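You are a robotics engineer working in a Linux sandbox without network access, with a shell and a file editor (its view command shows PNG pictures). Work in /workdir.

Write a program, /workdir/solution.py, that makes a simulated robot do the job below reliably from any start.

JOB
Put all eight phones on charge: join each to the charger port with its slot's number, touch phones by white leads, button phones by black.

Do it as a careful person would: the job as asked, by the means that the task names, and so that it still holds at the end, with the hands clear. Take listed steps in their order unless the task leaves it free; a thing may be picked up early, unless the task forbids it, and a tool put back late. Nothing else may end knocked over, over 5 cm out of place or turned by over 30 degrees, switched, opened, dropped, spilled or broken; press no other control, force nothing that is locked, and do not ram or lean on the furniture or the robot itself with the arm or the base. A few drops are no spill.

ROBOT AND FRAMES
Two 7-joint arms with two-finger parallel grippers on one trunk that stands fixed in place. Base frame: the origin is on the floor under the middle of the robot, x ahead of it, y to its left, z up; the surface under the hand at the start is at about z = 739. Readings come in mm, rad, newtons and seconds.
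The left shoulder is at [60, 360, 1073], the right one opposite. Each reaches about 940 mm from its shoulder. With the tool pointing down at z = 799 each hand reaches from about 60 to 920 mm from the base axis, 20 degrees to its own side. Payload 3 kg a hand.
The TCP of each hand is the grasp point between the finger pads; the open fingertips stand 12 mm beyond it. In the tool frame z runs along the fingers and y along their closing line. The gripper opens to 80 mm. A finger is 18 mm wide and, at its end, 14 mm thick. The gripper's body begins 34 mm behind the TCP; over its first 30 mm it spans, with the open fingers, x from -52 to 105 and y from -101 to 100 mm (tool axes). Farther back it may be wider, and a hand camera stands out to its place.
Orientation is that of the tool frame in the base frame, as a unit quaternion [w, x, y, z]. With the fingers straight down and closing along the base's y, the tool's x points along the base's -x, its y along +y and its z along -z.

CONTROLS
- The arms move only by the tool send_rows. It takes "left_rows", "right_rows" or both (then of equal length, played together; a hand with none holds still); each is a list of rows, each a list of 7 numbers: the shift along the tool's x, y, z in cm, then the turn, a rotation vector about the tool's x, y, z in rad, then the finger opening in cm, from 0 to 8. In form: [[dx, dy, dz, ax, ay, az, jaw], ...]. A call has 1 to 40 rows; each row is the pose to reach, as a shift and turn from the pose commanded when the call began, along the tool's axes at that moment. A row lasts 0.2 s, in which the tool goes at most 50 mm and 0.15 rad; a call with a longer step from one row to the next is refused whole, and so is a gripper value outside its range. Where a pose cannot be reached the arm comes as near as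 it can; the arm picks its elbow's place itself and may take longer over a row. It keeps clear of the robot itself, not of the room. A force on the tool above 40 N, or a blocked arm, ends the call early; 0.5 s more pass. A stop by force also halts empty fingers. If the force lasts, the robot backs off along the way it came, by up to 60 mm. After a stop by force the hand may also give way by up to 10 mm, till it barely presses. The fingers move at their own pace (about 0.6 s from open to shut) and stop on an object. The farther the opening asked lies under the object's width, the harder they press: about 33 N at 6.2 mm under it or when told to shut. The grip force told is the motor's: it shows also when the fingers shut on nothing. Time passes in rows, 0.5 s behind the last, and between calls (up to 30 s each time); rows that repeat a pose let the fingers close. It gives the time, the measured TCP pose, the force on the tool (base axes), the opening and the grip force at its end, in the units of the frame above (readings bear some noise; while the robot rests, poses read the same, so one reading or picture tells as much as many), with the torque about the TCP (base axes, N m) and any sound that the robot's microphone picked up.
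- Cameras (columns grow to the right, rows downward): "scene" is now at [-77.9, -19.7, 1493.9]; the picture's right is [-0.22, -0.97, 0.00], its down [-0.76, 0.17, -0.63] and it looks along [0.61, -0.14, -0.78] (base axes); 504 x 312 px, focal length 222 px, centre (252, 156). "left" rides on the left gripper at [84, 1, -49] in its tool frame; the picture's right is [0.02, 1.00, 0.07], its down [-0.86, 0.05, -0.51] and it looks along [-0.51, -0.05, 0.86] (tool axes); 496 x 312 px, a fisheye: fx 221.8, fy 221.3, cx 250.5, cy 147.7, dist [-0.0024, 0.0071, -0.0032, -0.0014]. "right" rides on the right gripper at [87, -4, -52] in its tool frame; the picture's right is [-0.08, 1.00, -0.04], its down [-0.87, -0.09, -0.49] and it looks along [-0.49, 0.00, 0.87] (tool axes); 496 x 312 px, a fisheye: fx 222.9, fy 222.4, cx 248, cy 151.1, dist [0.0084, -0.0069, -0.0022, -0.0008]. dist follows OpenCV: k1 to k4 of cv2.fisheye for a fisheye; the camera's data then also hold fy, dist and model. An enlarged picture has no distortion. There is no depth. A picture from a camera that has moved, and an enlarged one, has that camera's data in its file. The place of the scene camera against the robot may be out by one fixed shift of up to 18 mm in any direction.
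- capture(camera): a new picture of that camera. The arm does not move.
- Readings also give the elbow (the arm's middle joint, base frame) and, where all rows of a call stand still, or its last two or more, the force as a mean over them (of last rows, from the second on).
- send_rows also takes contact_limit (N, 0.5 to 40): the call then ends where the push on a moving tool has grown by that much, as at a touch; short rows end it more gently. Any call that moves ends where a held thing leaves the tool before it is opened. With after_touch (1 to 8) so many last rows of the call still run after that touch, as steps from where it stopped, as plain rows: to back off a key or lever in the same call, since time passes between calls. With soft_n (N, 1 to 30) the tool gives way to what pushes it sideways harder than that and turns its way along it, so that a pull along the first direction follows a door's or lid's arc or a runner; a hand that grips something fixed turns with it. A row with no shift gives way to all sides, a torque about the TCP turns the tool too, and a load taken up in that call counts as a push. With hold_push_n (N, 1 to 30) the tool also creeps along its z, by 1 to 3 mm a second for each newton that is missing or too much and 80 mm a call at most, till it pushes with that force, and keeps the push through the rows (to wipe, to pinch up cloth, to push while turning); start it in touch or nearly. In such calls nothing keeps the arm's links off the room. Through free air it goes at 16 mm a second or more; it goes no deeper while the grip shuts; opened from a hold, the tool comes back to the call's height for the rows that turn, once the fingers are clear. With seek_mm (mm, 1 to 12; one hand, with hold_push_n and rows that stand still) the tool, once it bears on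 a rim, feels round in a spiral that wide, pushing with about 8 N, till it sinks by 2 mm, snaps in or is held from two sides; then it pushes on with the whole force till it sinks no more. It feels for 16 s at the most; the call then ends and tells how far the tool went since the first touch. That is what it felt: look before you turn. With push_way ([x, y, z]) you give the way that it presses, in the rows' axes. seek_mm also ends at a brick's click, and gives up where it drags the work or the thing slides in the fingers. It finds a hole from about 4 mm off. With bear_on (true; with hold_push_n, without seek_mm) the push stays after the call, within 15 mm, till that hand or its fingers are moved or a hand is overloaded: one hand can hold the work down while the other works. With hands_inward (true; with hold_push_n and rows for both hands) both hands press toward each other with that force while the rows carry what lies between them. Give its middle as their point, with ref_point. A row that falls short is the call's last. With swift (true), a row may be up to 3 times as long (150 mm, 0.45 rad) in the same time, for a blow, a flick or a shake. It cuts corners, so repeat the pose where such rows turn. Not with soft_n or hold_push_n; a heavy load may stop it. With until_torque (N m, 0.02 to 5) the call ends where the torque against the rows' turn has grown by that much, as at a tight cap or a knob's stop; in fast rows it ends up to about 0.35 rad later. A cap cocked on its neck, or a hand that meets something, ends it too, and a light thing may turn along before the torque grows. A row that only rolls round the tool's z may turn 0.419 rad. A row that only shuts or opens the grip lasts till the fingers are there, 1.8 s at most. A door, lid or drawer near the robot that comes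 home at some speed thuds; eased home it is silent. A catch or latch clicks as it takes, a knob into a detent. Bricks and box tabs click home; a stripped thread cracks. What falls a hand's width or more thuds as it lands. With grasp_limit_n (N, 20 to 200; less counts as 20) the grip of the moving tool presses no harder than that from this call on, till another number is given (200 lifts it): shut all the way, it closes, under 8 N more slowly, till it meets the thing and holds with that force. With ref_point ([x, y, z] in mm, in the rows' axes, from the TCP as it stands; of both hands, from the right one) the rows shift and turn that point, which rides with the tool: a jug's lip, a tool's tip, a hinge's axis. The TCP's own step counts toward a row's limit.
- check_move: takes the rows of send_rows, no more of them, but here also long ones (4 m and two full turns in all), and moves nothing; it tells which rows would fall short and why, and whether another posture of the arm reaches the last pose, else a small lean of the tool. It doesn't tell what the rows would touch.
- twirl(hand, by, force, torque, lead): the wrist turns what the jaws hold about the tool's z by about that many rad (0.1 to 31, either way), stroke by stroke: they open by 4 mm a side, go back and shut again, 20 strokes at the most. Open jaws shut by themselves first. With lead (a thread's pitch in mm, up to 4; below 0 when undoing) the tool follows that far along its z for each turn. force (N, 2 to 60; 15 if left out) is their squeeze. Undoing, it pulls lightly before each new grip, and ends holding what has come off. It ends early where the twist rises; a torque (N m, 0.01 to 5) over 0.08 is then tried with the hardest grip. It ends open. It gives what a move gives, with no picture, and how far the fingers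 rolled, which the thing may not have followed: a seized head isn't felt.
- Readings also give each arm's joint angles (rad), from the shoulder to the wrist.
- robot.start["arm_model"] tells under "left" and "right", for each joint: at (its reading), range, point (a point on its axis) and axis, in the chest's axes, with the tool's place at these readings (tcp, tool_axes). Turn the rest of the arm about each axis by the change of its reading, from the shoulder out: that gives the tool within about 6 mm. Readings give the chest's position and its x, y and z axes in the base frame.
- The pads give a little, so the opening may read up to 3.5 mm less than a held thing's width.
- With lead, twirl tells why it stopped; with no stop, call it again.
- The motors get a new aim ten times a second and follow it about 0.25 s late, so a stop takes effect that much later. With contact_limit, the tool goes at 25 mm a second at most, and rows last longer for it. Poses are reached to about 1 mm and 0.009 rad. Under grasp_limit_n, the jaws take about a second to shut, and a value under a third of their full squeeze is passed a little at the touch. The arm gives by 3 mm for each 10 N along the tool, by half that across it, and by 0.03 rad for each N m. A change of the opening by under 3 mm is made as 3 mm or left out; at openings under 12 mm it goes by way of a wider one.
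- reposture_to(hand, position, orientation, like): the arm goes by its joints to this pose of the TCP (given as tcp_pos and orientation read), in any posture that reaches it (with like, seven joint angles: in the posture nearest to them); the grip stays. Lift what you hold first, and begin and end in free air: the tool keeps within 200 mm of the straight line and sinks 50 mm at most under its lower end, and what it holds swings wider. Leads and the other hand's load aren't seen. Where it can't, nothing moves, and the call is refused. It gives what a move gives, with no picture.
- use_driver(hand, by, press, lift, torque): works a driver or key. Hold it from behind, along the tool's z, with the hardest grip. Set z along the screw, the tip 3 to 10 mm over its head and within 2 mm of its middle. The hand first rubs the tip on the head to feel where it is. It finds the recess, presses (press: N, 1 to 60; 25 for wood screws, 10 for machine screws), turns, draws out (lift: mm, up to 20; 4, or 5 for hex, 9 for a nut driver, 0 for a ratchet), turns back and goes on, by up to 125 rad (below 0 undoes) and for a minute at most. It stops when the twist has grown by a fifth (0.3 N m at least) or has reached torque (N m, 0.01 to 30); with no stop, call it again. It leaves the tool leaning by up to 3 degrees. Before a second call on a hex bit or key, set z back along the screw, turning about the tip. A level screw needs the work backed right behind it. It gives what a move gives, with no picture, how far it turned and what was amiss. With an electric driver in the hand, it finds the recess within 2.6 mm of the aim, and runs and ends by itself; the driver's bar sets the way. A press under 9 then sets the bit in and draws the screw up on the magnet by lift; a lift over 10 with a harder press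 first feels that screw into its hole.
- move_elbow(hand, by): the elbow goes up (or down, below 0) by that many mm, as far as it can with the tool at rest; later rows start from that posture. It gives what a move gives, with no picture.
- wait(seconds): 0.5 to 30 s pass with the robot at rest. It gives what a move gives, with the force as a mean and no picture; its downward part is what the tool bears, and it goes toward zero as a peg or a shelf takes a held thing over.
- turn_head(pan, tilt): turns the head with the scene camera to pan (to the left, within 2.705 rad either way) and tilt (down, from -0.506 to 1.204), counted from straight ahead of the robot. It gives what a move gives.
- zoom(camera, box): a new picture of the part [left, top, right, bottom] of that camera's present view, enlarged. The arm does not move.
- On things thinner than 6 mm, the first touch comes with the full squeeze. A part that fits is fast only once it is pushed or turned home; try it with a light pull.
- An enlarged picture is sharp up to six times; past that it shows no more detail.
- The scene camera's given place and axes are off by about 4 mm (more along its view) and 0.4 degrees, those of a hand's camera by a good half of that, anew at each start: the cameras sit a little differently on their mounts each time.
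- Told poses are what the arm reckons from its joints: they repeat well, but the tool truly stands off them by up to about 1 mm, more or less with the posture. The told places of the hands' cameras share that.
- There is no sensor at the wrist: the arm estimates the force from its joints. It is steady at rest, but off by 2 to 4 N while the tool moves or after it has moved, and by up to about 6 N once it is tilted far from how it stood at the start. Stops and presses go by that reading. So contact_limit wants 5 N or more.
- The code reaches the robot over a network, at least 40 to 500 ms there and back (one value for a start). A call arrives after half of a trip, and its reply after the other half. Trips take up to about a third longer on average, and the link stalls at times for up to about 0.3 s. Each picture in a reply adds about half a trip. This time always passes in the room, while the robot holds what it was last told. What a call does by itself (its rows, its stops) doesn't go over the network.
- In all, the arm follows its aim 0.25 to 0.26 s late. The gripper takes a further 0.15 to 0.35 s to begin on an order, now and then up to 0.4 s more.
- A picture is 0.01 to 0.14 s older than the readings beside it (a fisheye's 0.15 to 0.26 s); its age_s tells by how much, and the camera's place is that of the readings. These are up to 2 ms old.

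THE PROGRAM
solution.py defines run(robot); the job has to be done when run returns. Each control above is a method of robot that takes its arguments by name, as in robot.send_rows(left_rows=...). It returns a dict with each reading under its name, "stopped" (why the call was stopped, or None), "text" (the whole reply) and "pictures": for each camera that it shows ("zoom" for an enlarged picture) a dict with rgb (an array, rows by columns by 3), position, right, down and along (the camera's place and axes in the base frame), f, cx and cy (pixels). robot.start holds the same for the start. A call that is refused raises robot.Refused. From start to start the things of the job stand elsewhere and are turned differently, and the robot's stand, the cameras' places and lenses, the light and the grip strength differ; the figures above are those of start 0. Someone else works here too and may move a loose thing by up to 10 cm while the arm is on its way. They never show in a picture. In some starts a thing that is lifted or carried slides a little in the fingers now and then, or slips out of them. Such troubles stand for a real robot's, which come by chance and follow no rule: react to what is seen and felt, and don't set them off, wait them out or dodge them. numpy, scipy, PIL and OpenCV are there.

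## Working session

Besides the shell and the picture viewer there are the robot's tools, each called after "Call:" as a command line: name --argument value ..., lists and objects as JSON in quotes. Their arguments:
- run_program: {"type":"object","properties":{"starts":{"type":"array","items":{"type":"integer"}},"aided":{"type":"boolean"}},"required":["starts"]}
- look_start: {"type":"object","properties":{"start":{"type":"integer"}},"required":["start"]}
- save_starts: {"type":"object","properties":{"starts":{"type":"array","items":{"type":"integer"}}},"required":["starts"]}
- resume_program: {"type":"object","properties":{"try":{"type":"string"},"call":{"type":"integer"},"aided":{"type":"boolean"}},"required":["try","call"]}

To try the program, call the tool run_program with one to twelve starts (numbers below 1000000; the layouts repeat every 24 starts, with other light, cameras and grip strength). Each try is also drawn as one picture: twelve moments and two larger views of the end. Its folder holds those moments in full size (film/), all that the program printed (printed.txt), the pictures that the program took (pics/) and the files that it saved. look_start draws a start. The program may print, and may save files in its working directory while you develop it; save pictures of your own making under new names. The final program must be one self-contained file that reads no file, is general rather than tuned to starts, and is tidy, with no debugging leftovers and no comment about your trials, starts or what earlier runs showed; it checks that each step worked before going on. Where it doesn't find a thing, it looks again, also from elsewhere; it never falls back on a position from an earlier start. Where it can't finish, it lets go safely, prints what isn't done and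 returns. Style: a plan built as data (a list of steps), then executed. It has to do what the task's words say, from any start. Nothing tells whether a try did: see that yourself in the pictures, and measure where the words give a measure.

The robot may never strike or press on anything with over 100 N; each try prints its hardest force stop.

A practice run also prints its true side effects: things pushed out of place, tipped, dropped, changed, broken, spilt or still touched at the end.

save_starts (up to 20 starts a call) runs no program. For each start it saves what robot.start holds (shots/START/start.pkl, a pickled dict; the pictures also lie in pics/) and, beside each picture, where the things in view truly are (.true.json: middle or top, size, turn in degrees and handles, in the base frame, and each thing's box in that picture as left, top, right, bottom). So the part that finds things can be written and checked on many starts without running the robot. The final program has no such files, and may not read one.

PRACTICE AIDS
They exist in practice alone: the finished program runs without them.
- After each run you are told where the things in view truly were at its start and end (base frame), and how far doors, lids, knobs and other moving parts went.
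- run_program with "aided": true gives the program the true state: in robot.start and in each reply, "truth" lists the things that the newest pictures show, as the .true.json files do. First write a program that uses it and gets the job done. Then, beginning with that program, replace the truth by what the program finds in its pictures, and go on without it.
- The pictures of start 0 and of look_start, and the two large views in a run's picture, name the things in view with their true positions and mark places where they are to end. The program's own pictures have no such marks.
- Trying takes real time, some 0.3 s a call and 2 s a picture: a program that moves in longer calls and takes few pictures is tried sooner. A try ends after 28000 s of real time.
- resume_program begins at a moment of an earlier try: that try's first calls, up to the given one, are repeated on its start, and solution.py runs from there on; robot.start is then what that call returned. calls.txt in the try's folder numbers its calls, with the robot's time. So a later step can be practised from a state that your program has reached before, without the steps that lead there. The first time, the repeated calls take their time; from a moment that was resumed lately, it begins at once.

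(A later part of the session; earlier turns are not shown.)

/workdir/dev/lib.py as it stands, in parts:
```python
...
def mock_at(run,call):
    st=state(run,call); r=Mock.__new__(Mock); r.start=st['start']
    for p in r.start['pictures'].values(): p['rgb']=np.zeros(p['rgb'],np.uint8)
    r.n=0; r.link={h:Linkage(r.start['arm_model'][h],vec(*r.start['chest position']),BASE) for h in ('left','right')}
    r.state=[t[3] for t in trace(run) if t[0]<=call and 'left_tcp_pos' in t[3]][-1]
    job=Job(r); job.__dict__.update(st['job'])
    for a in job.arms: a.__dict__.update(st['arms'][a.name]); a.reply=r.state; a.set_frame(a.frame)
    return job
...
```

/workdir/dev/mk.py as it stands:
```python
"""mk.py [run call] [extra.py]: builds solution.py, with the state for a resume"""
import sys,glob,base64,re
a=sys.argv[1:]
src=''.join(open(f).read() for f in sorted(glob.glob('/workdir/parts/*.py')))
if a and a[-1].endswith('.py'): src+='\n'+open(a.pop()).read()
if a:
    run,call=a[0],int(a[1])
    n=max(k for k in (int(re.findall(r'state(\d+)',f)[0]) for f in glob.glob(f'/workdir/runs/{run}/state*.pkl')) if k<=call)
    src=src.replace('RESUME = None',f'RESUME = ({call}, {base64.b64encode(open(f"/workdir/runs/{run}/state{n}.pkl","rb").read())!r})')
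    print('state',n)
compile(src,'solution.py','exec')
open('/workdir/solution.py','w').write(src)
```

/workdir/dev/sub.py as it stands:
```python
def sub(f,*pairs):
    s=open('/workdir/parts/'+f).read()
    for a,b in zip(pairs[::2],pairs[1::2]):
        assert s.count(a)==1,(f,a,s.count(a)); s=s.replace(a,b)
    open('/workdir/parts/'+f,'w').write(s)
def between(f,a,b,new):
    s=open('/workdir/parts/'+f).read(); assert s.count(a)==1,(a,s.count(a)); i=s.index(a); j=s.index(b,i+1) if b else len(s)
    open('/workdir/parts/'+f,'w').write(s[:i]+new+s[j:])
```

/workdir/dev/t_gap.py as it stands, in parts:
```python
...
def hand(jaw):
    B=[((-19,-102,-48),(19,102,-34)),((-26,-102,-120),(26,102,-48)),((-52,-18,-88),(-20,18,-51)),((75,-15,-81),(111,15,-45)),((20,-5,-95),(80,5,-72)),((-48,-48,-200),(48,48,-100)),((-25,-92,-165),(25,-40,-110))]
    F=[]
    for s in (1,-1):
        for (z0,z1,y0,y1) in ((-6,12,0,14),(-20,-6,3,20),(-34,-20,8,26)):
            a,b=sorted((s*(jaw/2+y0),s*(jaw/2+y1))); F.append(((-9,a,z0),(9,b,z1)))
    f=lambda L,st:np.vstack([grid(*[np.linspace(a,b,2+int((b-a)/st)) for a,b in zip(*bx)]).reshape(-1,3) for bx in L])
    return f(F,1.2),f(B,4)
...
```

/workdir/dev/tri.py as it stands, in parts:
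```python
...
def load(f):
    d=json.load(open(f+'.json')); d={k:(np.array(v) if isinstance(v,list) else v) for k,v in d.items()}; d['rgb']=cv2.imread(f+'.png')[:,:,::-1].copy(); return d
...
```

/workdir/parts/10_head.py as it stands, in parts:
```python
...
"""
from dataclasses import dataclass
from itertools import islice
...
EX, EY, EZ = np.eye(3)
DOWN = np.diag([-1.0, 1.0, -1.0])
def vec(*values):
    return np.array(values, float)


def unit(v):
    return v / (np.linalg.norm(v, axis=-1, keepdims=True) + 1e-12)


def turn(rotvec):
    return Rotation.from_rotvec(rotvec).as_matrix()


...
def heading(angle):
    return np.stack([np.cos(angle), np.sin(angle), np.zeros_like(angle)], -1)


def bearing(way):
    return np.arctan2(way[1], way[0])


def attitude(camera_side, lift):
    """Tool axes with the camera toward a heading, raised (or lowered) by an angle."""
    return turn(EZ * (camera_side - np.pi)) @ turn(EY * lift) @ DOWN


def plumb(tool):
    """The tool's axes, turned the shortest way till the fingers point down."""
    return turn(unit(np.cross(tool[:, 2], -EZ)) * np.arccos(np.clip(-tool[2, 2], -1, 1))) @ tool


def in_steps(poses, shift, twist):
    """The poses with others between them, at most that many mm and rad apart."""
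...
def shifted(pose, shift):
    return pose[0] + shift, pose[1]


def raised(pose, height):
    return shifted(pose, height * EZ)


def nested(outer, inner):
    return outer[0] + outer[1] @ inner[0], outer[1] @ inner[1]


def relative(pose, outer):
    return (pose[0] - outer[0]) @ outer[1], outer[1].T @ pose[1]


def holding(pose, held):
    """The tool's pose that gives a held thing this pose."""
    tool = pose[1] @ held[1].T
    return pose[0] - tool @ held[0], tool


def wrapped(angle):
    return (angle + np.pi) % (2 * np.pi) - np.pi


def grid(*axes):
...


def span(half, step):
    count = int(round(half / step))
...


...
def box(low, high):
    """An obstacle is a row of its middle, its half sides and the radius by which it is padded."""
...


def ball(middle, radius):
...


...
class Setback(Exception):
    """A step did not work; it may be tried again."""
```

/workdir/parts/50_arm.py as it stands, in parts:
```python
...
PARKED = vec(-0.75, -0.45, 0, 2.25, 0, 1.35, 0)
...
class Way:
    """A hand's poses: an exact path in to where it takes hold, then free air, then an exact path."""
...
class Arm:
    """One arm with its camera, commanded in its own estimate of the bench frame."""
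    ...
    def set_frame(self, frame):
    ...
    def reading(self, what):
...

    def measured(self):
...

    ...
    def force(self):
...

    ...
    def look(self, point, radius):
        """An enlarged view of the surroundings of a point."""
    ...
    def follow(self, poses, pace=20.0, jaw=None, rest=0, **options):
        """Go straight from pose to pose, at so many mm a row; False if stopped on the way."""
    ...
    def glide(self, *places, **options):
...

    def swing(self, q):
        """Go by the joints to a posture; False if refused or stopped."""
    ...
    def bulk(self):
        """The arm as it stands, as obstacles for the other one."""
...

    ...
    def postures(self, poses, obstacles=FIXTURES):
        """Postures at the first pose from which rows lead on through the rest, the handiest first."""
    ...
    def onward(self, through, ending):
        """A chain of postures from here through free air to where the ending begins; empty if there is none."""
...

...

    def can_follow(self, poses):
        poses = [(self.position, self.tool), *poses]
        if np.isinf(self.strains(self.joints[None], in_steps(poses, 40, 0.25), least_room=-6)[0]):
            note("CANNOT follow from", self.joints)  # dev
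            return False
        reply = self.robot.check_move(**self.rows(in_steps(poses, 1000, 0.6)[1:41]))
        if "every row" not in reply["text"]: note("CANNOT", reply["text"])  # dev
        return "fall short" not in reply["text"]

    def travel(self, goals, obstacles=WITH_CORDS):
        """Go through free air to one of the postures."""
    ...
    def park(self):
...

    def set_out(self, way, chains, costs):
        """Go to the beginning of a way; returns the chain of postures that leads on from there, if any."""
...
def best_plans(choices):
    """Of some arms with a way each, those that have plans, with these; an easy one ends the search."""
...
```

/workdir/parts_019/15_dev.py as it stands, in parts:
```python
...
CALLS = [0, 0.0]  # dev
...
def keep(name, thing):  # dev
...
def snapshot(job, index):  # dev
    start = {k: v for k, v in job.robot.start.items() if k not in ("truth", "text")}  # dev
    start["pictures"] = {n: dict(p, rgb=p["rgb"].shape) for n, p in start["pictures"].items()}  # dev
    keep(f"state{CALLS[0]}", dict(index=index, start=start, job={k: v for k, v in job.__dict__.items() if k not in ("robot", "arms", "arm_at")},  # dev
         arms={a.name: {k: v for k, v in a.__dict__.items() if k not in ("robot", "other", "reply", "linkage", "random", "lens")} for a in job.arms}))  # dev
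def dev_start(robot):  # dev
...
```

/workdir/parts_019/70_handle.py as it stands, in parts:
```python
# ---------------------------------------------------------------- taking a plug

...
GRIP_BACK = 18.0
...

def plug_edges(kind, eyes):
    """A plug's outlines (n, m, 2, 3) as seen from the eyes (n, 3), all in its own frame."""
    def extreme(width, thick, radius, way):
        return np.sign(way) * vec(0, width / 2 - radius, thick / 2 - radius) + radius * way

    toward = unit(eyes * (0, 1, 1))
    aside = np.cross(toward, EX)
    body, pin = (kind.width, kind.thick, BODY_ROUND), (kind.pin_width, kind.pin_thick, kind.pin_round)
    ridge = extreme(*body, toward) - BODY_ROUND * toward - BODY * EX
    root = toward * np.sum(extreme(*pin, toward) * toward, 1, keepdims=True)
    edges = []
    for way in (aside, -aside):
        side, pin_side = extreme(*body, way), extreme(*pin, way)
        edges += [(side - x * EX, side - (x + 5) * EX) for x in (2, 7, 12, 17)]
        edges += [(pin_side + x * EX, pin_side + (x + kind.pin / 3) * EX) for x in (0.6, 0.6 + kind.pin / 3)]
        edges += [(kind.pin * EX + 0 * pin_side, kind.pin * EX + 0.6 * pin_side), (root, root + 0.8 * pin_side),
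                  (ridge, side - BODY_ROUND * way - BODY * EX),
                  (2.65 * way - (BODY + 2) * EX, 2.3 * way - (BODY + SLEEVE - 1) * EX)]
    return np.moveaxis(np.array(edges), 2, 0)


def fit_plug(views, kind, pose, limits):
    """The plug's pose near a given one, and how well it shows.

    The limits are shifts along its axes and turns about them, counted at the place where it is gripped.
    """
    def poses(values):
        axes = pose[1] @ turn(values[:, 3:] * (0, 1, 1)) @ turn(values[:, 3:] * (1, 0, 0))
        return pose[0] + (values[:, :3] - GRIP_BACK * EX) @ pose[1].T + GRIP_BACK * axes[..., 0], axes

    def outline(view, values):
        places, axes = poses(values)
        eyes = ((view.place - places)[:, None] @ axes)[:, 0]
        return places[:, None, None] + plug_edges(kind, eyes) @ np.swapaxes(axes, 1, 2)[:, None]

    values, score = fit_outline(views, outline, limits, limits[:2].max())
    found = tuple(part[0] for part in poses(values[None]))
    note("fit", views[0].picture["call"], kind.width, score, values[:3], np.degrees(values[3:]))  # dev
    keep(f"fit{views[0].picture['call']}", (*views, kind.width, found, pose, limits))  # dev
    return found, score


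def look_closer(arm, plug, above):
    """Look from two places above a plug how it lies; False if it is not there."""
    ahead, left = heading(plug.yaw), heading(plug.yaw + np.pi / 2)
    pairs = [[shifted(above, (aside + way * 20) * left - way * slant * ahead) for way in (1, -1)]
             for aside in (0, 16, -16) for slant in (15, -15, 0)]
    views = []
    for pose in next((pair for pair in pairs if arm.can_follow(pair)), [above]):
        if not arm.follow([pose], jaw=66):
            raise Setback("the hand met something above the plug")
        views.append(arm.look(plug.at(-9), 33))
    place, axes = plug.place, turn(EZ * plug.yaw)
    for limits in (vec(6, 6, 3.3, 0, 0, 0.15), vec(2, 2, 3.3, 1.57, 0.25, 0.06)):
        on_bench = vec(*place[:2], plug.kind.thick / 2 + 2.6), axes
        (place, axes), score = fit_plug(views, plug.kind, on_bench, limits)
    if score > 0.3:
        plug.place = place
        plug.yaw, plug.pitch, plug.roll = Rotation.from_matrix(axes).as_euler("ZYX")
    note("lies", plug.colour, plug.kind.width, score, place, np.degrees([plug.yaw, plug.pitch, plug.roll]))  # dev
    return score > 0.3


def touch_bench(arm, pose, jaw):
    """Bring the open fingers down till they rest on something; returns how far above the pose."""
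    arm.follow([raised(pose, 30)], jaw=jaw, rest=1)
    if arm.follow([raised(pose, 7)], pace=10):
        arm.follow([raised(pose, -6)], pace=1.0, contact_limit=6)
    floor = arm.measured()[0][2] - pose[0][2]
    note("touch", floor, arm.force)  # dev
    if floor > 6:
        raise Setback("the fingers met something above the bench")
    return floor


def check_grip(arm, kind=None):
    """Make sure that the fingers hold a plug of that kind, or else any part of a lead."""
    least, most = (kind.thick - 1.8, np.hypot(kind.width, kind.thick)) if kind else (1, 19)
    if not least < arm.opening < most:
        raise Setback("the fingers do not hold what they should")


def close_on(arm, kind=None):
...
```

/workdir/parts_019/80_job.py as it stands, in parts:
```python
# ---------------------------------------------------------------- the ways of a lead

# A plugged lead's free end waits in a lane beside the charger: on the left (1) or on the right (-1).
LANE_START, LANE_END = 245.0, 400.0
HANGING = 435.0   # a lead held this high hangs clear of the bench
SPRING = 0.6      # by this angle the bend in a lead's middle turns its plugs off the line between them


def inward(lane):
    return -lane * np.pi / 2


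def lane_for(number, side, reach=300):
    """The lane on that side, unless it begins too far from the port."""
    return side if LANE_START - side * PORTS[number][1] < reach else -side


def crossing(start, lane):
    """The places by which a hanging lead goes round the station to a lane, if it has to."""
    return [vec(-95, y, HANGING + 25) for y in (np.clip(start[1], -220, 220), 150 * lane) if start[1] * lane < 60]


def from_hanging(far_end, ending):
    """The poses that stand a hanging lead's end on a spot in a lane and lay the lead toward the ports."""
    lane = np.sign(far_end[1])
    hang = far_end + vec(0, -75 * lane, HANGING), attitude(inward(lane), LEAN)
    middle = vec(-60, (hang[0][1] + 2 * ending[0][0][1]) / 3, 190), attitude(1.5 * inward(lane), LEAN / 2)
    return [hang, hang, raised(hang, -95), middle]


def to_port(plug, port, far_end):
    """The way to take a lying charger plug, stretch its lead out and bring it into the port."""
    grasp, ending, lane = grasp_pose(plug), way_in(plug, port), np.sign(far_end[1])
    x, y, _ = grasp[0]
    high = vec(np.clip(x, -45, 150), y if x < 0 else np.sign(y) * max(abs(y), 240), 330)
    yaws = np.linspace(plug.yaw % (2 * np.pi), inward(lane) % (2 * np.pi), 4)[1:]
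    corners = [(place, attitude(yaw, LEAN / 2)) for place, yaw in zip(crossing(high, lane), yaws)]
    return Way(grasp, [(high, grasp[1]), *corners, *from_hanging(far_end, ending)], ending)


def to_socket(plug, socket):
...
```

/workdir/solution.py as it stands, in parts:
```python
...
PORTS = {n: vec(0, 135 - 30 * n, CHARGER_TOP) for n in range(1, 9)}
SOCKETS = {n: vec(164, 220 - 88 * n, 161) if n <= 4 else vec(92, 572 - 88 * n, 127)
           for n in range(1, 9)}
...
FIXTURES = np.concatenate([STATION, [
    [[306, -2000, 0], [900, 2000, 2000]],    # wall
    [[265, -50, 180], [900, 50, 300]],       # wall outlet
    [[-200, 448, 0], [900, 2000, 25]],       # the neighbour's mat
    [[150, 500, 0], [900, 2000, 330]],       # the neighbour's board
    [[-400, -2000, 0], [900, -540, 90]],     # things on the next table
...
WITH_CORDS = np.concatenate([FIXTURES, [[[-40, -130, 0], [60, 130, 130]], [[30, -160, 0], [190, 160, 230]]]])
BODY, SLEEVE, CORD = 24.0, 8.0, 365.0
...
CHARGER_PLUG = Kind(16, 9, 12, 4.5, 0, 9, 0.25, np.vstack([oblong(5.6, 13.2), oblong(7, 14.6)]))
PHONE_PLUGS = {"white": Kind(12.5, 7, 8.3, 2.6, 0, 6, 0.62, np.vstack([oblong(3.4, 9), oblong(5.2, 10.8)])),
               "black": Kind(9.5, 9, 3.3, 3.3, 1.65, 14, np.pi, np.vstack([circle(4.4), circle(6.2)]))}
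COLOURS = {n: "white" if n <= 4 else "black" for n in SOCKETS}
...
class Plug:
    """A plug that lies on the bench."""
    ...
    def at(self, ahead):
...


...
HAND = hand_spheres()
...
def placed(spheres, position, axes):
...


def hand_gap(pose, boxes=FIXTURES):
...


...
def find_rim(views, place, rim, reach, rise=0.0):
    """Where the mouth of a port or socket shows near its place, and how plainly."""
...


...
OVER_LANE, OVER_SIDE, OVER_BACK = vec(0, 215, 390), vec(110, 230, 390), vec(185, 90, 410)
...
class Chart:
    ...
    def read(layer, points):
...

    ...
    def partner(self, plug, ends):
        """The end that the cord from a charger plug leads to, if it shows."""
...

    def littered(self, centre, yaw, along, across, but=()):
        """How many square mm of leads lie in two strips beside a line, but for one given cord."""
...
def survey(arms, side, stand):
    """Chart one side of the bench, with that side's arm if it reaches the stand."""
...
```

View /workdir/pics/a.png

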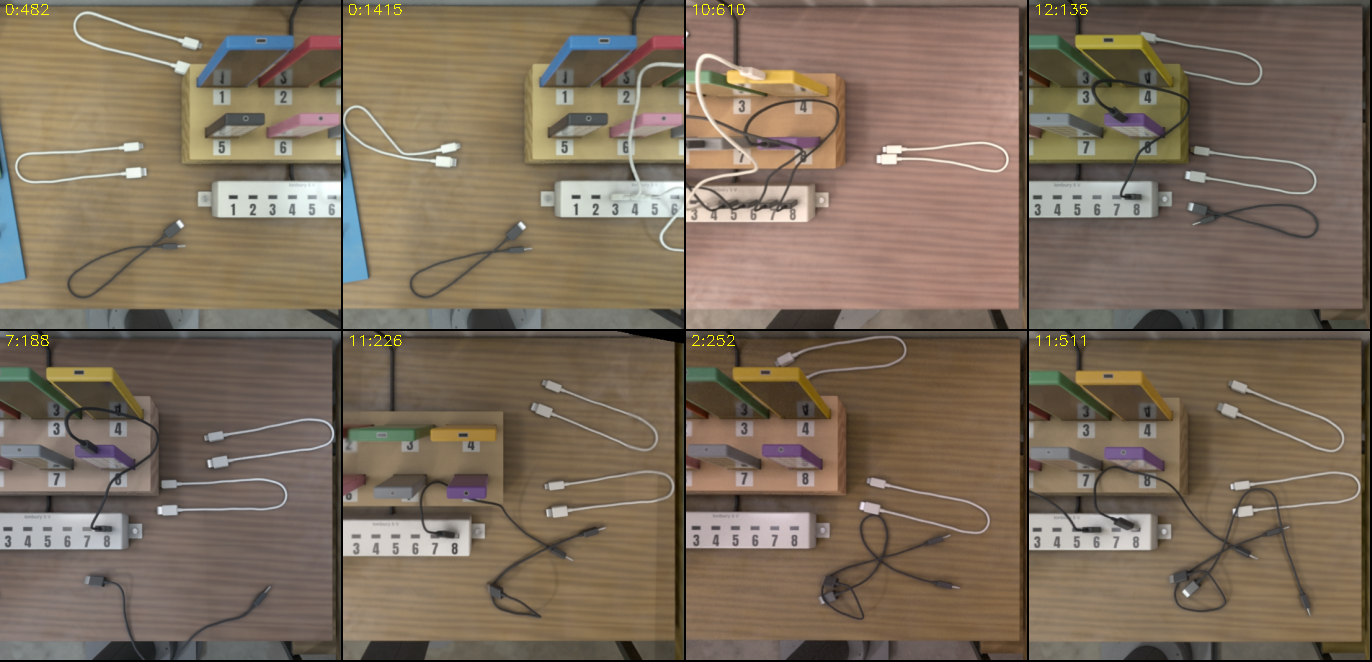

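```bash
cd /workdir && cat > /tmp/e2.py <<'EOF'
exec(open('/workdir/dev/sub.py').read())
between('70_handle.py','# ---------------------------------------------------------------- taking a plug','def plug_edges','''# ---------------------------------------------------------------- seeing a plug

''')
sub('70_handle.py','counted at the place where it is gripped','counted at the middle of its body','(values[:, :3] - GRIP_BACK * EX) @ pose[1].T + GRIP_BACK * axes','(values[:, :3] - BODY / 2 * EX) @ pose[1].T + BODY / 2 * axes')
between('70_handle.py','def look_closer',None,'''def look_closer(arm, plug, above):
    """Look from two places above a plug how it lies; False if it is not there."""
    forward, aside = (unit(axis * (1, 1, 0)) for axis in above[1].T[:2])
    pairs = [[shifted(above, shift), above] for shift in (-65 * forward, 45 * aside, -45 * aside, 45 * forward)]
    views = []
    for pose in next((pair for pair in pairs if arm.can_follow(pair, 12)), [above]):
        if not arm.follow([pose], jaw=56):
            raise Setback("the hand met something above the plug")
        views.append(arm.look(plug.at(-9), 33))
    place, axes = plug.place, turn(EZ * plug.yaw)
    for limits in (vec(6, 6, 3.3, 0, 0, 0.15), vec(2, 2, 3.3, 1.57, 0.25, 0.06)):
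        on_bench = vec(*place[:2], plug.kind.thick / 2 + 2.6), axes
        (place, axes), score = fit_plug(views, plug.kind, on_bench, limits)
    if score > 0.3:
        plug.place = place
        plug.yaw, plug.pitch, plug.roll = Rotation.from_matrix(axes).as_euler("ZYX")
    note("lies", plug.colour, plug.kind.width, score, place, np.degrees([plug.yaw, plug.pitch, plug.roll]))  # dev
    return score > 0.3


# ---------------------------------------------------------------- taking hold of a lead

PADS_GIVE = 0.7
# Turn and lift of a hand that takes a plug by its front and leaves the rest of it to the other hand.
FRONT_STANCES = [(0, -0.1), (np.pi, 0), (0, 0.25), (np.pi, -0.25), (0, 0.45)]


def finger_drop(tool):
    """How far the fingers reach under the TCP."""
    return 12 * abs(tool[2, 2]) + 9 * abs(tool[2, 0])


@dataclass
class Hold:
    """A place to take a lead, so far behind the root of a plug's pin; yaw is the way toward its tip."""
    plug: Plug
    behind: float
    centre: np.ndarray
    yaw: float
    skew: float
    lift: float
    jaw: float

    def tool(self, turned, lift):
        return attitude(self.yaw + self.skew + turned, lift)

    def pose(self, centre=None, turned=0.0):
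        tool = self.tool(turned, self.lift)
        centre = self.centre if centre is None else centre
        return vec(*(centre - 5 * tool[:, 2])[:2], finger_drop(tool)), tool

    @property
    def opening(self):
        return [raised(self.pose(), 100), self.pose()]

    def litter(self, chart):
        """How much of any lead lies where the fingers come down."""
        return chart.littered(self.centre, self.yaw + self.skew, (-10, 11), (self.jaw / 2 - 1, self.jaw / 2 + 15))


def front_holds(chart, plug, obstacles):
    holds = [Hold(plug, 5 * abs(lift) - 2.5, plug.at(2.5 - 5 * abs(lift)), plug.yaw, skew, lift, plug.kind.width + 9)
             for skew, lift in FRONT_STANCES]
    note("front", plug.kind.width, plug.place, np.degrees(plug.yaw), [(h.litter(chart), round(hand_gap(h.pose(), obstacles))) for h in holds])  # dev
    return [hold for hold in holds if hold.litter(chart) < 10 and hand_gap(hold.pose(), obstacles) > 7]


def any_holds(chart, plug, obstacles):
    """The places on a plug and its cord where the hand has room, each with its drawback."""
    cord = chart.cord(plug)[4:]
    grips = [Hold(plug, 11, plug.at(-11), plug.yaw, 0, 0, plug.kind.width + 9)]
    for i in range(4, 62, 2):
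        if chart.read(chart.clutter, cord[i - 2:i + 3]).min() > 0.5:
            grips += [Hold(plug, BODY + SLEEVE + 4 * i, cord[i], bearing(cord[i - 2] - cord[i + 2]), skew, 0,
                           17 + 22 * abs(np.tan(skew))) for skew in span(1, 0.25)]
    holds = []
    for grip in grips:
        litter = grip.litter(chart)
        for lift in (0, 0.25, -0.25, -0.45) if litter < (130 if grip.behind < BODY else 10) else ():
            holds += [(grip.behind + 2 * grip.jaw + 2 * litter + 100 * abs(lift),
                       replace(grip, skew=grip.skew + flip, lift=lift)) for flip in (0, np.pi)]
    return [(drawback, hold) for drawback, hold in holds if hand_gap(hold.pose(), obstacles) > 7]


def check_grip(arm, kind=None):
    """Make sure that the fingers hold a plug of that kind, or else any part of a lead."""
    least, most = (kind.thick - 1.8, np.hypot(kind.width, kind.thick)) if kind else (1, 19)
    if not least < arm.opening < most:
        raise Setback("the fingers do not hold what they should")


def close_on(arm, kind=None):
    arm.glide(jaw=0, rest=2)
    note("closed", arm.name, kind and kind.width, arm.opening, arm.reading("finger_force"), arm.force)  # dev
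    check_grip(arm, kind)


def take_hold(arm, hold):
    """From above a hold, feel the way down to the bench and shut the fingers; returns how high they stand."""
    if hold.behind < BODY:
        if not look_closer(arm, hold.plug, raised(hold.pose(), 70)):
            raise Setback("the plug is not where it was")
        hold.centre, hold.yaw = hold.plug.at(-hold.behind), hold.plug.yaw
    pose = hold.pose()
    if arm.follow([raised(pose, 30)], jaw=hold.jaw, rest=1) and arm.follow([raised(pose, 12)], pace=10):
        arm.follow([raised(pose, -6)], pace=1.0, contact_limit=6)
    rise = arm.measured()[0][2] - pose[0][2] + (0.7 if hold.behind < BODY else 0.3)
    note("touch", rise, arm.force)  # dev
    if rise > 6.5:
        raise Setback("the fingers met something above the bench")
    arm.follow([raised(pose, rise)])
    close_on(arm)
    return rise


def carry(arm, stops, kind=None):
    """Take what the fingers hold through poses or postures."""
    for stop in stops:
        if isinstance(stop, tuple):
            arrived = arm.follow([stop])
        else:
            arrived = arm.swing(stop) or not arm.reply["stopped"] and arm.follow([arm.linkage.pose(stop)])
        if not arrived:
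            raise Setback("the hand was stopped with the lead")
        if np.linalg.norm(arm.force) > 9: note("FORCE", arm.force)  # dev
        check_grip(arm, kind)


def release(arm):
    """Open the fingers a little and draw them up."""
    arm.glide(jaw=min(max(arm.opening + 10, 20), 80), rest=2)
    arm.glide(vec(*arm.position[:2], max(arm.position[2], 112)), pace=30)


def put_down(arm, spot):
    """Let go of the lead just above a spot on the bench, or else where the hand is."""
    note("PUT DOWN", arm.name, arm.opening, spot)  # dev
    try:
        for turned in (0, 0.8, -0.8, 1.6, -1.6):
            low = spot + 38 * EZ, turn(EZ * turned) @ plumb(arm.tool)
            in_front = vec(min(arm.position[0], -70), arm.position[1], max(arm.position[2], 150))
            chain = arm.onward([(in_front, plumb(arm.tool))], [raised(low, 70), low])
            if chain:
                return carry(arm, [*chain, low])
    finally:
        release(arm)


# ---------------------------------------------------------------- from hand to hand

SLANT = 0.6   # of the right hand's fingers against the plug, so that its cord passes the gripper
IN_HAND = turn(EY * SLANT) @ vec(-2, 0, 25), turn(EY * SLANT) @ np.column_stack([EZ, -EY, EX])


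def meetings(place):
    """Poses in which a plug can pass from the left hand to the right, with its cord hanging between them."""
    between = turn(EX * (np.pi / 2 - SLANT) / 2) @ np.column_stack([-EZ, EX, -EY])
    return [(place + ahead * EX, turn(EY * tilt) @ between) for tilt in (0.9, 1.15, 0.65, -0.7) for ahead in (0, 25)]


def drawn_back(pose):
    return shifted(pose, -70 * pose[1][:, 2])


def held_pose(plug, tool_pose, on_edge=False):
    """The pose in the tool frame that a lying plug takes when the fingers shut on it."""
    place, axes = relative(plug.pose, tool_pose)
    along = unit(axes[:, 0] * (1, 0, 1))
    squared = np.column_stack([along, EY, np.cross(along, EY)])
    return place * (1, 0, 1), squared @ turn(EX * on_edge * np.pi / 2)


def offers(hold, held, start, place):
    """Ways for the left hand from a hold, by a start, to a meeting; each with the plug's pose there."""
    tool = hold.tool(0, 0)
    for meeting in meetings(place):
        sides = [holding((meeting[0], meeting[1] @ turn(EX * roll)), held) for roll in (0, np.pi)]
        offer = max(sides, key=lambda pose: pose[1][:, 2] @ (meeting[1][:, 2] - 0.5 * EZ))
        taker = [ball(*sphere) for sphere in zip(placed(HAND, *holding(meeting, IN_HAND)), HAND[:, 3])]
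        least = wrapped(bearing(plumb(offer[1])[:, 0]) - bearing(tool[:, 0]))
        for turned in (least, least - np.copysign(2 * np.pi, least)) if hand_gap(offer, taker[16:]) > 5 else ():
            through = [(start + share * (meeting[0] - start), turn(EZ * share * turned) @ tool)
                       for share in np.linspace(0, 1, 4)]
            yield Way(hold.opening, through, [offer, drawn_back(offer)]), meeting


def hold_out(arm, hold, start, place):
    """From above a plug, take it by its front and hold it out at a meeting; returns its pose there."""
    kind = hold.plug.kind
    take_hold(arm, hold)
    check_grip(arm, kind)
    held = held_pose(hold.plug, arm.measured(), not kind.pin_round and arm.opening < kind.thick + 2)
    carry(arm, hold.opening[:1], kind)
    for way, meeting in offers(hold, held, start, place):
        chain = arm.onward(way.through, way.ending)
        taking = holding(meeting, IN_HAND)
        if chain and len(arm.other.postures([drawn_back(taking), taking])):
            carry(arm, chain, kind)
            note("offered", meeting[0], arm.opening, arm.joints)  # dev
            return meeting
    raise Setback("the hands can't meet")


def take_over(arm, kind, meeting, way_on):
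    """Take the plug from the other hand; returns the postures that lead to the ending of its way on."""
    giver, taking = arm.other, holding(meeting, IN_HAND)
    way = Way([drawn_back(taking), taking], [(meeting[0], plumb(taking[1])), *way_on.through], way_on.ending)
    plans = best_plans([(arm, way)] * 3)
    chain = next(filter(None, (arm.set_out(*plan[1:]) for plan in plans)), None)
    if not chain:
        raise Setback("the right hand finds no way for the plug")
    arm.glide(jaw=kind.width + 14, rest=3)
    for a in (arm, giver): fit_plug([a.look(meeting[0] - 12 * meeting[1][:, 0], 36)], kind, meeting, vec(5, 3, 0, 0, 0, 0.1))  # dev
    try:
        if not arm.follow([taking], pace=5, contact_limit=10):
            raise Setback("the hands met each other")
        close_on(arm, kind)
    except Setback:
        arm.glide(jaw=kind.width + 14, rest=2)
        arm.follow(way.opening[:1])
        raise
    giver.glide(jaw=giver.opening + 10, rest=2)
    giver.follow([drawn_back((giver.position, giver.tool))])
    giver.park()
    return chain


# ---------------------------------------------------------------- plugging in

UPRIGHT = np.column_stack([-EZ, -EY, -EX])
PROBES = [(0, 0), (0, 0), (1.3, 0), (-1.3, 0), (0, 1.2), (0, -1.2), (2.6, 0), (-2.6, 0)]
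HOVER = 7.0


def poised(mouth, kind, held, depth=0.0):
    """The tool's pose that has the plug upright with its tip that deep in the mouth."""
    return holding((mouth + (kind.pin - depth) * EZ, UPRIGHT), held)


def way_in(mouth, kind):
    """The right hand's last poses, down to the seat."""
    stops = [(-25, 30, 95), (-18, 3, 45), (-18, 3, 14)] if kind is CHARGER_PLUG else [(-25, 0, 60), (-5, 0, 15)]
    return [shifted(poised(mouth, kind, IN_HAND), stop) for stop in [*stops, -kind.pin * EZ]]


def watch(arm, mouth):
    """Put the left hand where its camera sees a mouth from the side."""
    for azimuth in (1.4, 1.5, 1.25):
        toward = -np.cos(0.45) * heading(azimuth) - np.sin(0.45) * EZ
        across = unit(np.cross(toward, EZ))
        upright = np.column_stack([across, np.cross(toward, across), toward])
        stands = [holding((mouth - distance * toward, upright @ turn(EZ * roll)), (arm.lens_place, arm.lens_axes))
                  for distance in (320, 400) for roll in np.pi + vec(0, 0.8, -0.8, 1.6, -1.6)]
        for stand in stands:
            if arm.travel(arm.postures([stand], WITH_CORDS + [row + ball(0 * EZ, 25) for row in arm.other.bulk()])):
                note("watch", azimuth, stand[0], arm.joints)  # dev
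                return
    raise Setback("the left hand can't watch the plug go in")


class Insertion:
    """The right hand seats the plug that it holds, guided by the cameras of both hands."""

    def __init__(self, arm, kind, mouth):
        self.arm, self.kind, self.mouth = arm, kind, mouth
        self.held = IN_HAND
        self.camera_errors = np.zeros((2, 3))

    @property
    def tip(self):
        place, axes = nested(self.arm.measured(), self.held)
        return place + self.kind.pin * axes[:, 0]

    @property
    def sunk(self):
        return self.mouth[2] - self.tip[2]

    def poise(self, depth, aside=(0, 0), pace=2):
        self.arm.follow([poised(self.mouth + vec(*aside, 0), self.kind, self.held, depth)], pace=pace)

    def sight(self, reach):
        """See how the plug stands to the mouth, and take that as the way it is held."""
        views = [arm.look((self.mouth + self.tip) / 2 + 12 * EZ, 33) for arm in (self.arm, self.arm.other)]
        for view, error in zip(views, self.camera_errors):
            if self.sunk < -4:
                found, score = find_rim(view, self.mouth, self.kind.rim, 3.5, 3.5)
                error[:] = found - self.mouth if score > 0.3 else error
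                note("  mouth", found - self.mouth, score)  # dev
            view.place = view.place - error
        limits = reach * vec(1, 0.5, 1, 0, 0.045, 0.015)
        pose, score = fit_plug(views, self.kind, nested(self.arm.measured(), self.held), limits)
        if score > 0.3:
            self.held = relative(pose, self.arm.measured())

    def push_on(self, most, travel):
        """Push down step by step till the force reads that much; True once the plug snaps home."""
        arm = self.arm
        for _ in range(int(travel / 2.5)):
            if "snap" in arm.heard or arm.force[2] > most or not arm.glide(arm.position - 2.5 * EZ, pace=1.5):
                break
            note("  push", self.sunk, arm.force, arm.opening)  # dev
        return "snap" in arm.heard

    def rock(self):
        """Tip a jammed plug a little each way, till it slips on; True if it snaps home."""
        arm, sunk = self.arm, self.sunk
        position, tool = arm.position, arm.tool
        pivot = self.tip + position - arm.measured()[0]
        for axis in (EY, -EY, EX, -EX, 0 * EZ):
            tilt = turn(0.045 * axis)
            arm.follow([(pivot + tilt @ (position - pivot), tilt @ tool)], rest=1)
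            note("  rock", axis, self.sunk, arm.force)  # dev
            if "snap" in arm.heard or self.sunk > sunk + 1.5:
                break
        return "snap" in arm.heard

    def probe(self, aside):
        """Lower the plug, and push it on if it enters; True if it snaps home."""
        arm, pin = self.arm, self.kind.pin
        self.poise(-2.5, aside)
        aim = 2 * vec(*aside) - (self.tip - self.mouth)[:2]
        self.poise(-2, aim)
        unloaded = arm.force[2]
        self.poise(5.5, aim, pace=1.5)
        note("  probe", aside, self.sunk, arm.force - unloaded * EZ, self.tip - self.mouth)  # dev
        snapped = "snap" in arm.heard or self.sunk > 1.2 and (
            self.push_on(unloaded + 18, pin + 10) or self.rock() or self.push_on(unloaded + 23, pin))
        if snapped: note("SEATED", self.kind.width, aside, self.sunk, arm.force[2] - unloaded, self.tip - self.mouth)  # dev
        arm.glide(vec(*arm.position[:2], arm.measured()[0][2]), pace=4)
        return snapped

    def loosen(self):
        """Open the fingers just clear of the plug, away from its neighbour."""
        arm = self.arm
        arm.glide(arm.position + 0.7 * EY, jaw=max(arm.opening + 3.3, 12.2), rest=2)

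    def press_home(self):
        """Press on the back of a plug that stands part of the way in."""
        arm = self.arm
        note("PRESS HOME", self.sunk)  # dev
        above = self.tip + (self.kind.pin + BODY + 2) * EZ - arm.tool @ vec(9, 0, 12)
        self.loosen()
        arm.glide(vec(*arm.position[:2], above[2]), above, pace=5)
        arm.glide(jaw=6.2, rest=3)
        snapped = self.push_on(arm.force[2] + 29, self.kind.pin + 14)
        arm.glide(above, pace=5)
        return snapped

    def seat(self):
        """From in front of the mouth, bring the plug in; True if it snaps home."""
        arm, pin = self.arm, self.kind.pin
        arm.heard = ""
        self.sight(7)
        if self.kind is CHARGER_PLUG:
            self.poise(-HOVER, (-18, 2.5), pace=6)
        self.poise(-HOVER, (0, 2.5 * (self.kind is CHARGER_PLUG)), pace=6)
        for aside in PROBES:
            self.sight(2.5)
            if self.probe(aside):
                return True
            self.sight(5)
            note("  no snap, sunk", self.sunk)  # dev
            if self.sunk > max(pin / 2, 3.5):
                return self.press_home()
            arm.glide(arm.position + (HOVER + self.sunk) * EZ, pace=2)
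            if self.tip[2] > arm.position[2] - finger_drop(arm.tool) - 0.6 * pin:
                break
        return False

    def let_go(self):
        """Draw the fingers off the plug and straighten the hand on the way up."""
        arm = self.arm
        self.loosen()
        position, tool = arm.position, arm.tool
        arm.glide(position + vec(-20, 0, 2), pace=8)
        keep(f"after{CALLS[0]}", (arm.other.look(self.mouth + 40 * EZ, 110),))  # dev
        arm.follow([(position + shift, turn(EY * angle) @ tool)
                    for shift, angle in (((-32, 8, 47), 0.1), ((-48, 20, 130), 0.4))])


def plug_in(arm, kind, chain, mouth):
    """Carry the plug in the right hand to a mouth and seat it there."""
    approach = way_in(mouth, kind)[:-1]
    carry(arm, [*chain, *approach], kind)
    insertion, seated = Insertion(arm, kind, mouth), False
    try:
        watch(arm.other, mouth)
        seated = insertion.seat()
    finally:
        if seated or arm.jaw:
            insertion.let_go()
        else:
            arm.follow(approach[::-1])
    if not seated:
        raise Setback("the plug does not go in")


''')
sub('10_head.py','import dataclass','import dataclass, replace')
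sub('50_arm.py','def can_follow(self, poses):','def can_follow(self, poses, least_room=-6):','in_steps(poses, 40, 0.25), least_room=-6)[0]):\n            note("CANNOT follow from", self.joints)  # dev\n','in_steps(poses, 40, 0.25), least_room=least_room)[0]):\n')
open('/workdir/parts/80_job.py','w').write('''# ---------------------------------------------------------------- the ways of a lead

HANGING = 435.0   # a lead held this high hangs clear of the bench
LANE_END = 400.0


def spots(xs, ys):
    return list(grid(xs, ys, [0]).reshape(-1, 3))


def lifted_clear(hold):
    """Where the hand goes to lift a lead off the bench, away from the rack."""
    x, y, _ = hold.centre
    return vec(np.clip(x, -70, 180), y if x < -40 else np.sign(y) * max(abs(y), 270), HANGING - min(hold.behind, 160))


def to_port(port, far_end):
    """The right hand's way to stand the hanging lead's end on a spot and lay the lead toward the port."""
    ending = way_in(port, CHARGER_PLUG)
    hang = far_end + vec(-30, -55, HANGING), attitude(-2.3, 0)
    middle = vec(-70, (hang[0][1] + 2 * ending[0][0][1]) / 3, 200), attitude(-2.5, 0)
    return Way([], [hang, hang, raised(hang, -95), middle], ending)


def to_socket(socket, start):
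    ending = way_in(socket, PHONE_PLUGS["white" if socket[0] > 128 else "black"])
    middle = vec(-20, (start[1] + socket[1]) / 2, ending[0][0][2])
    return Way([], [(middle, attitude(np.pi, -0.2))], ending)


def laying_out(hold, side, spot):
    """Ways to lift a lead clear and lay it from one side of the bench toward a spot, the held end last."""
    high = lifted_clear(hold)
    hang = vec(np.clip(spot[0], -90, 0), side * (min(side * spot[1] + 280, LANE_END) - 70), high[2])
    corner = vec(-70, high[1], high[2]) if side * hang[1] < 200 else (high + hang) / 2
    behind_rack = [raised(hold.pose(), 220)] * int(hold.centre[0] > 150 and abs(hold.centre[1]) < 270)
    least = wrapped(-side * np.pi / 2 - hold.yaw)
    for turned in (least, least - np.copysign(2 * np.pi, least))[:1 + (abs(least) > 2)]:
        aloft = [(place, hold.tool(share * turned, 0)) for place, share in zip((high, corner, hang), (0, 0.5, 1))]
        end = hold.pose(spot + side * min(hold.behind, 60) * EY, turned)
        yield Way(hold.opening, [*behind_rack, *aloft, aloft[-1], raised(aloft[-1], -75)], [raised(end, 60), end])


def shifting(hold, spot, yaw):
    """The way to lay a plugged lead's free end on a spot."""
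    end = hold.pose(spot - hold.behind * heading(yaw), wrapped(yaw - hold.yaw))
    return Way(hold.opening, [], [raised(end, 70), end])


def dragging(hold):
    """Ways to draw a lead over the bench, from the wall into the open."""
    for y in np.sign(hold.centre[1]) * vec(400, 370):
        path = [hold.pose(vec(x, y, 0)) for x in (min(hold.centre[0], 235), 90)]
        yield Way(hold.opening, [], [*hold.opening, *path])


# ---------------------------------------------------------------- the job

class Job:
    def __init__(self, robot):
        self.robot = robot
        self.arms = self.left, self.right = Arm(robot, "left"), Arm(robot, "right")
        self.left.other, self.right.other = self.right, self.left
        self.random = np.random.default_rng(0)
        self.sockets = SOCKETS
        self.in_port = {}      # port number: the spot to which its lead's end was laid
        self.in_phone = set()
        self.tried = []        # the spots and holds used for the present lead
        self.other_ends = []   # where the other leads' phone plugs lay when the present lead was taken

    def clear_view(self):
        for arm in self.arms:
            if not arm.swing(PARKED):
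                raise Setback(f"the {arm.name} arm can't be parked")

    def find_station(self):
        find_station(self.robot, self.arms)

    def calibrate(self):
        self.sockets = calibrate(self.arms)

    @property
    def obstacles(self):
        """What is in the way of a hand at the bench, with the plugs that stand in the charger."""
        return FIXTURES + [box(PORTS[n] - (12, 10, 0), PORTS[n] + (12, 10, 60)) for n in self.in_port]

    def wear(self, spot, reach=60):
        """How often places near this one have been tried in vain."""
        return sum(max(0, 1 - np.linalg.norm((spot - earlier)[:2]) / reach) for earlier in self.tried)

    def charts(self, colour, sides, stands):
        """Charts from one stand after another, with their charger plugs and phone plugs."""
        for side in sides:
            for stand in stands:
                chart = survey(self.arms, side, stand)
                if chart:
                    plugs = chart.plugs(colour)
                    note("plugs", [(p.kind.width, *p.place[:2].round().astype(int).tolist(), round(np.degrees(p.yaw)), round(float(p.likeness), 2)) for p in plugs])  # dev
                    yield (chart, [plug for plug in plugs if plug.kind is CHARGER_PLUG],
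                           [plug for plug in plugs if plug.kind is not CHARGER_PLUG])

    def reach_for(self, arms, holds, ways):
        """Bring an arm above the first hold from which it can go one of its ways."""
        for hold in holds:
            able = [arm for arm in sorted(arms, key=lambda arm: -arm.side * hold.centre[1])
                    if len(arm.postures(hold.opening))]
            for arm, way, *plans in best_plans((arm, way) for way in islice(ways(hold), 4) for arm in able):
                arm.other.park()
                chain = arm.set_out(way, *plans)
                if chain:
                    self.tried.append(hold.centre)
                    note("reach", arm.name, hold.plug.colour, hold.plug.kind.width, hold.centre, np.degrees(hold.yaw), "hold", hold.behind, hold.skew, hold.lift, "to", way.ending[-1][0])  # dev
                    return arm, hold, way, chain
        return None, None, None, None

    def move_lead(self, chart, plugs, ways):
        """Take a lead where that is easiest and lay it another way; returns where."""
        rated = [(drawback + 150 * self.wear(hold.centre, 30) + self.random.uniform(0, 15), hold)
                 for plug in plugs for drawback, hold in any_holds(chart, plug, self.obstacles)]
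        holds = [hold for _, hold in sorted(rated, key=lambda pair: pair[0])]

        def at_wall(hold):
            return hold.behind > BODY and hold.centre[0] > 190

        arm, hold, way, chain = self.reach_for(self.arms, holds[:40],
                                               lambda hold: dragging(hold) if at_wall(hold) else ways(hold))
        if not arm:
            raise Setback("no hand has room to take the lead")
        note("move_lead", arm.name, hold.plug.colour, hold.plug.kind.width)  # dev
        rise = take_hold(arm, hold)
        if at_wall(hold):
            arm.follow([raised(pose, rise + 1.5) for pose in way.ending[2:]], pace=12)
        else:
            carry(arm, [hold.opening[0], *chain, raised(way.ending[-1], 16)])
            arm.follow([raised(way.ending[-1], rise + 2)], pace=3, contact_limit=8)
        release(arm)
        self.tried.append(way.ending[-1][0])
        return way.ending[-1][0]

    def pass_and_plug_in(self, chart, plug, place, mouth, way_on):
        """Take a plug as it lies, pass it to the right hand and seat it; False if it can't be taken so."""
        def start(hold):
            return lifted_clear(hold) if plug.kind is CHARGER_PLUG else hold.opening[0][0]

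        def ways(hold):
            return (way for way, _ in offers(hold, held_pose(plug, hold.pose()), start(hold), place))

        arm, hold, _, _ = self.reach_for([self.left], front_holds(chart, plug, self.obstacles), ways)
        if arm:
            meeting = hold_out(self.left, hold, start(hold), place)
            plug_in(self.right, plug.kind, take_over(self.right, plug.kind, meeting, way_on), mouth)
        return bool(arm)

    def end_spots(self, number, chart, cord):
        """Spots for the free end of the lead in a port, the best first."""
        port = PORTS[number]

        def cost(spot):
            confusion = sum(np.linalg.norm(spot - other) < 55 for other in self.other_ends)
            crowding = chart.littered(spot, np.pi / 2, (-90, 20), (0.5, 45), cord)
            return (abs(np.linalg.norm(spot - port) - 310) / 150 + abs(spot[0] + 85) / 100
                    + confusion + crowding / 400 + self.wear(spot))

        return sorted(spots([-120, -90, -60], port[1] + np.arange(160, 291, 26)), key=cost)

    def loose_plugs(self, colour, side):
        """A chart with plugs of loose leads, charger plugs if any show, and with all its phone plugs."""
        stands = [OVER_SIDE if colour == "white" and not self.tried else OVER_LANE, OVER_BACK]
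        seen = []
        for chart, chargers, ends in self.charts(colour, (side, -side), stands):
            plain = [plug for plug in chargers if plug.likeness > 0.82]
            if plain:
                return chart, sorted(plain, key=lambda plug: plug.place[0]), ends
            seen += [(chart, [plug], ends) for plug in chargers + ends]
        if not seen:
            raise Setback(f"no loose {colour} lead is to be seen")
        return max(seen, key=lambda sighting: sighting[1][0].likeness + self.random.uniform(0, 0.05))

    def lay_ready(self, chart, plugs):
        """Move a lead toward where the left hand can take its plug; returns the side it is on then."""
        side = 1 if plugs[0].place[1] > -60 else -1
        target, cord = chart if chart.side > 0 else survey(self.arms, 1, OVER_LANE) or chart, chart.cord(plugs[0])

        def cost(spot):
            hands = [(spot + 12 * EZ, attitude(np.pi / 2 + spring, 0)) for spring in (-0.6, 0, 0.6)]
            cramped = sum(hand_gap(hand, self.obstacles) < 20 for hand in hands)
            return (cramped / 2 + abs(spot[1] - 190) / 400 + abs(spot[0] + 80) / 400 + self.wear(spot)
                    + target.littered(spot, np.pi / 2, (-35, 36), (0.5, 40), cord) / 300)

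        best = sorted(spots([-120, -90], [30, 90, 150, 210]) + spots([-50, 0][:1 + side], [215]), key=cost)[:3]
        end = self.move_lead(chart, plugs, lambda hold: (way for spot in best for way in laying_out(hold, side, spot)))
        return 1 if end[1] > -60 else -1

    def plug_charger(self, number, side):
        port = PORTS[number]
        for _ in range(5):
            chart, plugs, ends = self.loose_plugs(COLOURS[number], side)
            for plug in plugs:
                if plug.kind is not CHARGER_PLUG or chart.side < 0 or self.wear(plug.place, 10) > 1:
                    continue
                own_end = chart.partner(plug, ends)
                self.other_ends = [end.place for end in ends if end is not own_end]
                far_end = self.end_spots(number, chart, chart.cord(plug))[0]
                note("far end", far_end)  # dev
                if self.pass_and_plug_in(chart, plug, vec(-120, 140, HANGING), port, to_port(port, far_end)):
                    self.in_port[number], self.tried = far_end, []
                    return
            side = self.lay_ready(chart, plugs)
        raise Setback(f"no {COLOURS[number]} lead could be laid ready")

    def free_end(self, number):
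        """A chart with the phone plug of the lead in that port."""
        port, expected = PORTS[number], self.in_port[number]
        for chart, chargers, ends in self.charts(COLOURS[number], (1, -1), [OVER_LANE, OVER_SIDE]):
            taken = [chart.partner(plug, ends) for plug in chargers]
            merits = {end: end.likeness + 0.04 * unit(end.place - port) @ heading(end.yaw)
                      - np.linalg.norm(end.place - expected) / 4000
                      - 0.1 * any(np.linalg.norm(end.place - place) < 8 for place in self.other_ends)
                      for end in ends if end not in taken and np.linalg.norm(end.place - port) < CORD + 30}
            if max(merits.values(), default=0) > 0.76:
                return chart, max(merits, key=merits.get)
        raise Setback("the lead's free end is not to be seen")

    def plug_phone(self, number):
        port, socket = PORTS[number], self.sockets[number]
        place = vec(-120, min(port[1] + 170, 180), 230)
        for _ in range(4):
            chart, plug = self.free_end(number)
            note("free end", plug.place, np.degrees(plug.yaw), "off", plug.place - self.in_port[number])  # dev
            if self.wear(plug.place, 10) <= 1 and self.pass_and_plug_in(chart, plug, place, socket, to_socket(socket, place)):
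                self.in_phone.add(number)
                return
            best = self.end_spots(number, chart, chart.cord(plug)[:40])[:3]
            self.in_port[number] = self.move_lead(
                chart, [plug], lambda hold: (shifting(hold, spot, bearing(spot - port)) for spot in best))
        raise Setback("the lead's free end could not be taken")

    def connect(self, number, side):
        try:
            if number not in self.in_port:
                self.plug_charger(number, side)
                snapshot(self, self.index)  # dev
            self.plug_phone(number)
            self.tried = []
        except Setback as setback:
            note("SETBACK", setback)  # dev
            self.free_hands(self.in_port.get(number, vec(-100, PORTS[number][1], 0)) * (1, 1, 0))
            raise

    def free_hands(self, spot):
        for arm in self.arms:
            if arm.jaw == 0 and arm.opening > 1 and arm.position[2] > 40:
                arm.other.park()
                put_down(arm, spot)
            elif arm.jaw == 0 or arm.position[2] < 100:
                release(arm)

    def withdraw(self):
        for arm in self.arms:
            arm.park()
        self.robot.zoom(camera="scene", box=[190, 90, 314, 190])  # dev


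PLAN = [("clear_view",), ("find_station",), ("calibrate",),
        ("connect", 8, 1), ("connect", 7, 1), ("connect", 6, -1), ("connect", 5, -1),
        ("connect", 4, 1), ("connect", 3, 1), ("connect", 2, -1), ("connect", 1, -1),
        ("withdraw",)]
TRIES = 3


def run(robot):
    robot, job, first = dev_start(robot)  # dev
    for job.index, (name, *arguments) in list(enumerate(PLAN))[first:]:
        for attempt in range(TRIES):
            note("STEP", name, *arguments)  # dev
            snapshot(job, job.index)  # dev
            try:
                getattr(job, name)(*arguments)
                break
            except Setback as setback:
                note("setback", setback)  # dev
        else:
            print("Not done:", name, *arguments)
            if name != "connect":
                return job.withdraw()
''')
sub('15_dev.py','("robot", "arms", "arm_at")','("robot", "arms", "left", "right")')
EOF
python /tmp/e2.py && echo 'PLAN = PLAN[:5] + PLAN[-1:]; TRIES = 1' > dev/x_two.py && python dev/mk.py dev/x_two.py && python -m pyflakes solution.py 2>&1 | head; cat > dev/t_way.py <<'EOF'
exec(open('dev/lib.py').read())
note=lambda *a:None
PLUGS=pickle.load(open('/workdir/dev/plugs.pkl','rb'))
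def job_of(s):
    j=mock_at(f'019_start{s}',40); j.in_port={}
    for a in j.arms: a.set_frame(j.arms[0].frame); a.swing(PARKED)
    return j
def ef(arm,way):
    c=arm.plans(way)[1]; return '-' if not len(c) else str(min(9,int(c[0]*10)))
if __name__=='__main__':
  for s in (1,2,5,13):
    t=time.time(); j=job_of(s); L,R=j.arms; out=[]
    for n in (8,5,4,1):
        for place,on in ((vec(-120,140,HANGING),to_port(PORTS[n],vec(-90,PORTS[n][1]+290,0))),(p:=vec(-120,min(PORTS[n][1]+170,180),230),to_socket(SOCKETS[n],p))):
            m=meetings(place)[0]; tk=holding(m,IN_HAND)
            out.append(ef(R,Way([drawn_back(tk),tk],[(m[0],plumb(tk[1])),*on.through],on.ending)))
    print(s,'worker',*out); out=[]
    for x,y,yaw,k in ((-80,150,-90,0),(100,230,-90,0),(-90,200,90,0),(-80,200,100,1),(-80,250,150,1),(-60,250,40,1)):
        kind=PHONE_PLUGS['white'] if k else CHARGER_PLUG; p=Plug(kind,'white',vec(x,y,4),np.radians(yaw)); o=[]
        for sk,li in FRONT_STANCES[:2]:
          h=Hold(p,-2.5,p.at(2.5),p.yaw,sk,li,20)
          for edge in (False,True)[:1+k]:
            o.append(''.join(ef(L,w) for w,_ in islice(offers(h,held_pose(p,h.pose(),edge),h.opening[0][0] if k else lifted_clear(h),vec(-120,180,230) if k else vec(-120,140,HANGING)),2)))
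        out.append('/'.join(o))
    print('  giver',*out,round(time.time()-t))
EOF
python dev/t_way.py
```

```text
python3.13: No module named pyflakes
1 worker 5 3 5 2 4 2 2 2
  giver 92/2- --/2- 1-/28 1-/--/49/ 1-/--/4-/ 2-/--/-6/ 19
2 worker 1 1 2 0 3 1 9 1
  giver 55/99 --/78 7-/99 9-/--/99/ 9-/--/99/ 9-/--/99/ 20
5 worker 5 5 3 2 2 2 2 1
  giver 24/49 --/49 2-/67 2-/5-/59/ 3-/5-/-6/ 3-/6-/39/ 23
13 worker 1 0 1 0 1 1 1 0
  giver 23/39 --/39 0-/65 0-/1-/29/ 0-/1-/94/ 1-/2-/29/ 23
```

```bash
cd /workdir && python - <<'EOF'
exec(open('/workdir/dev/sub.py').read())
sub('80_job.py','''    def wear(''','''    def meeting_place(self, least, most, height):
        """A place in front of the charger, as near to the robot's middle as y may be."""
        origin, axes = self.left.frame
        middle = (vec(origin[0] - 120, -30, 0) - origin) @ axes
        return vec(-120, np.clip(middle[1], least, most), height)

    def wear(''','''                if self.pass_and_plug_in(chart, plug, vec(-120, 140, HANGING), port,''','''                if self.pass_and_plug_in(chart, plug, place, port,''',
'''        port = PORTS[number]
        for _ in range(5)''','''        port, place = PORTS[number], self.meeting_place(20, 200, HANGING)
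        for _ in range(5)''','vec(-120, min(port[1] + 170, 180), 230)','self.meeting_place(port[1] - 100, port[1] + 170, 230)')
EOF
python dev/mk.py dev/x_two.py
```

```text
(no output)
```

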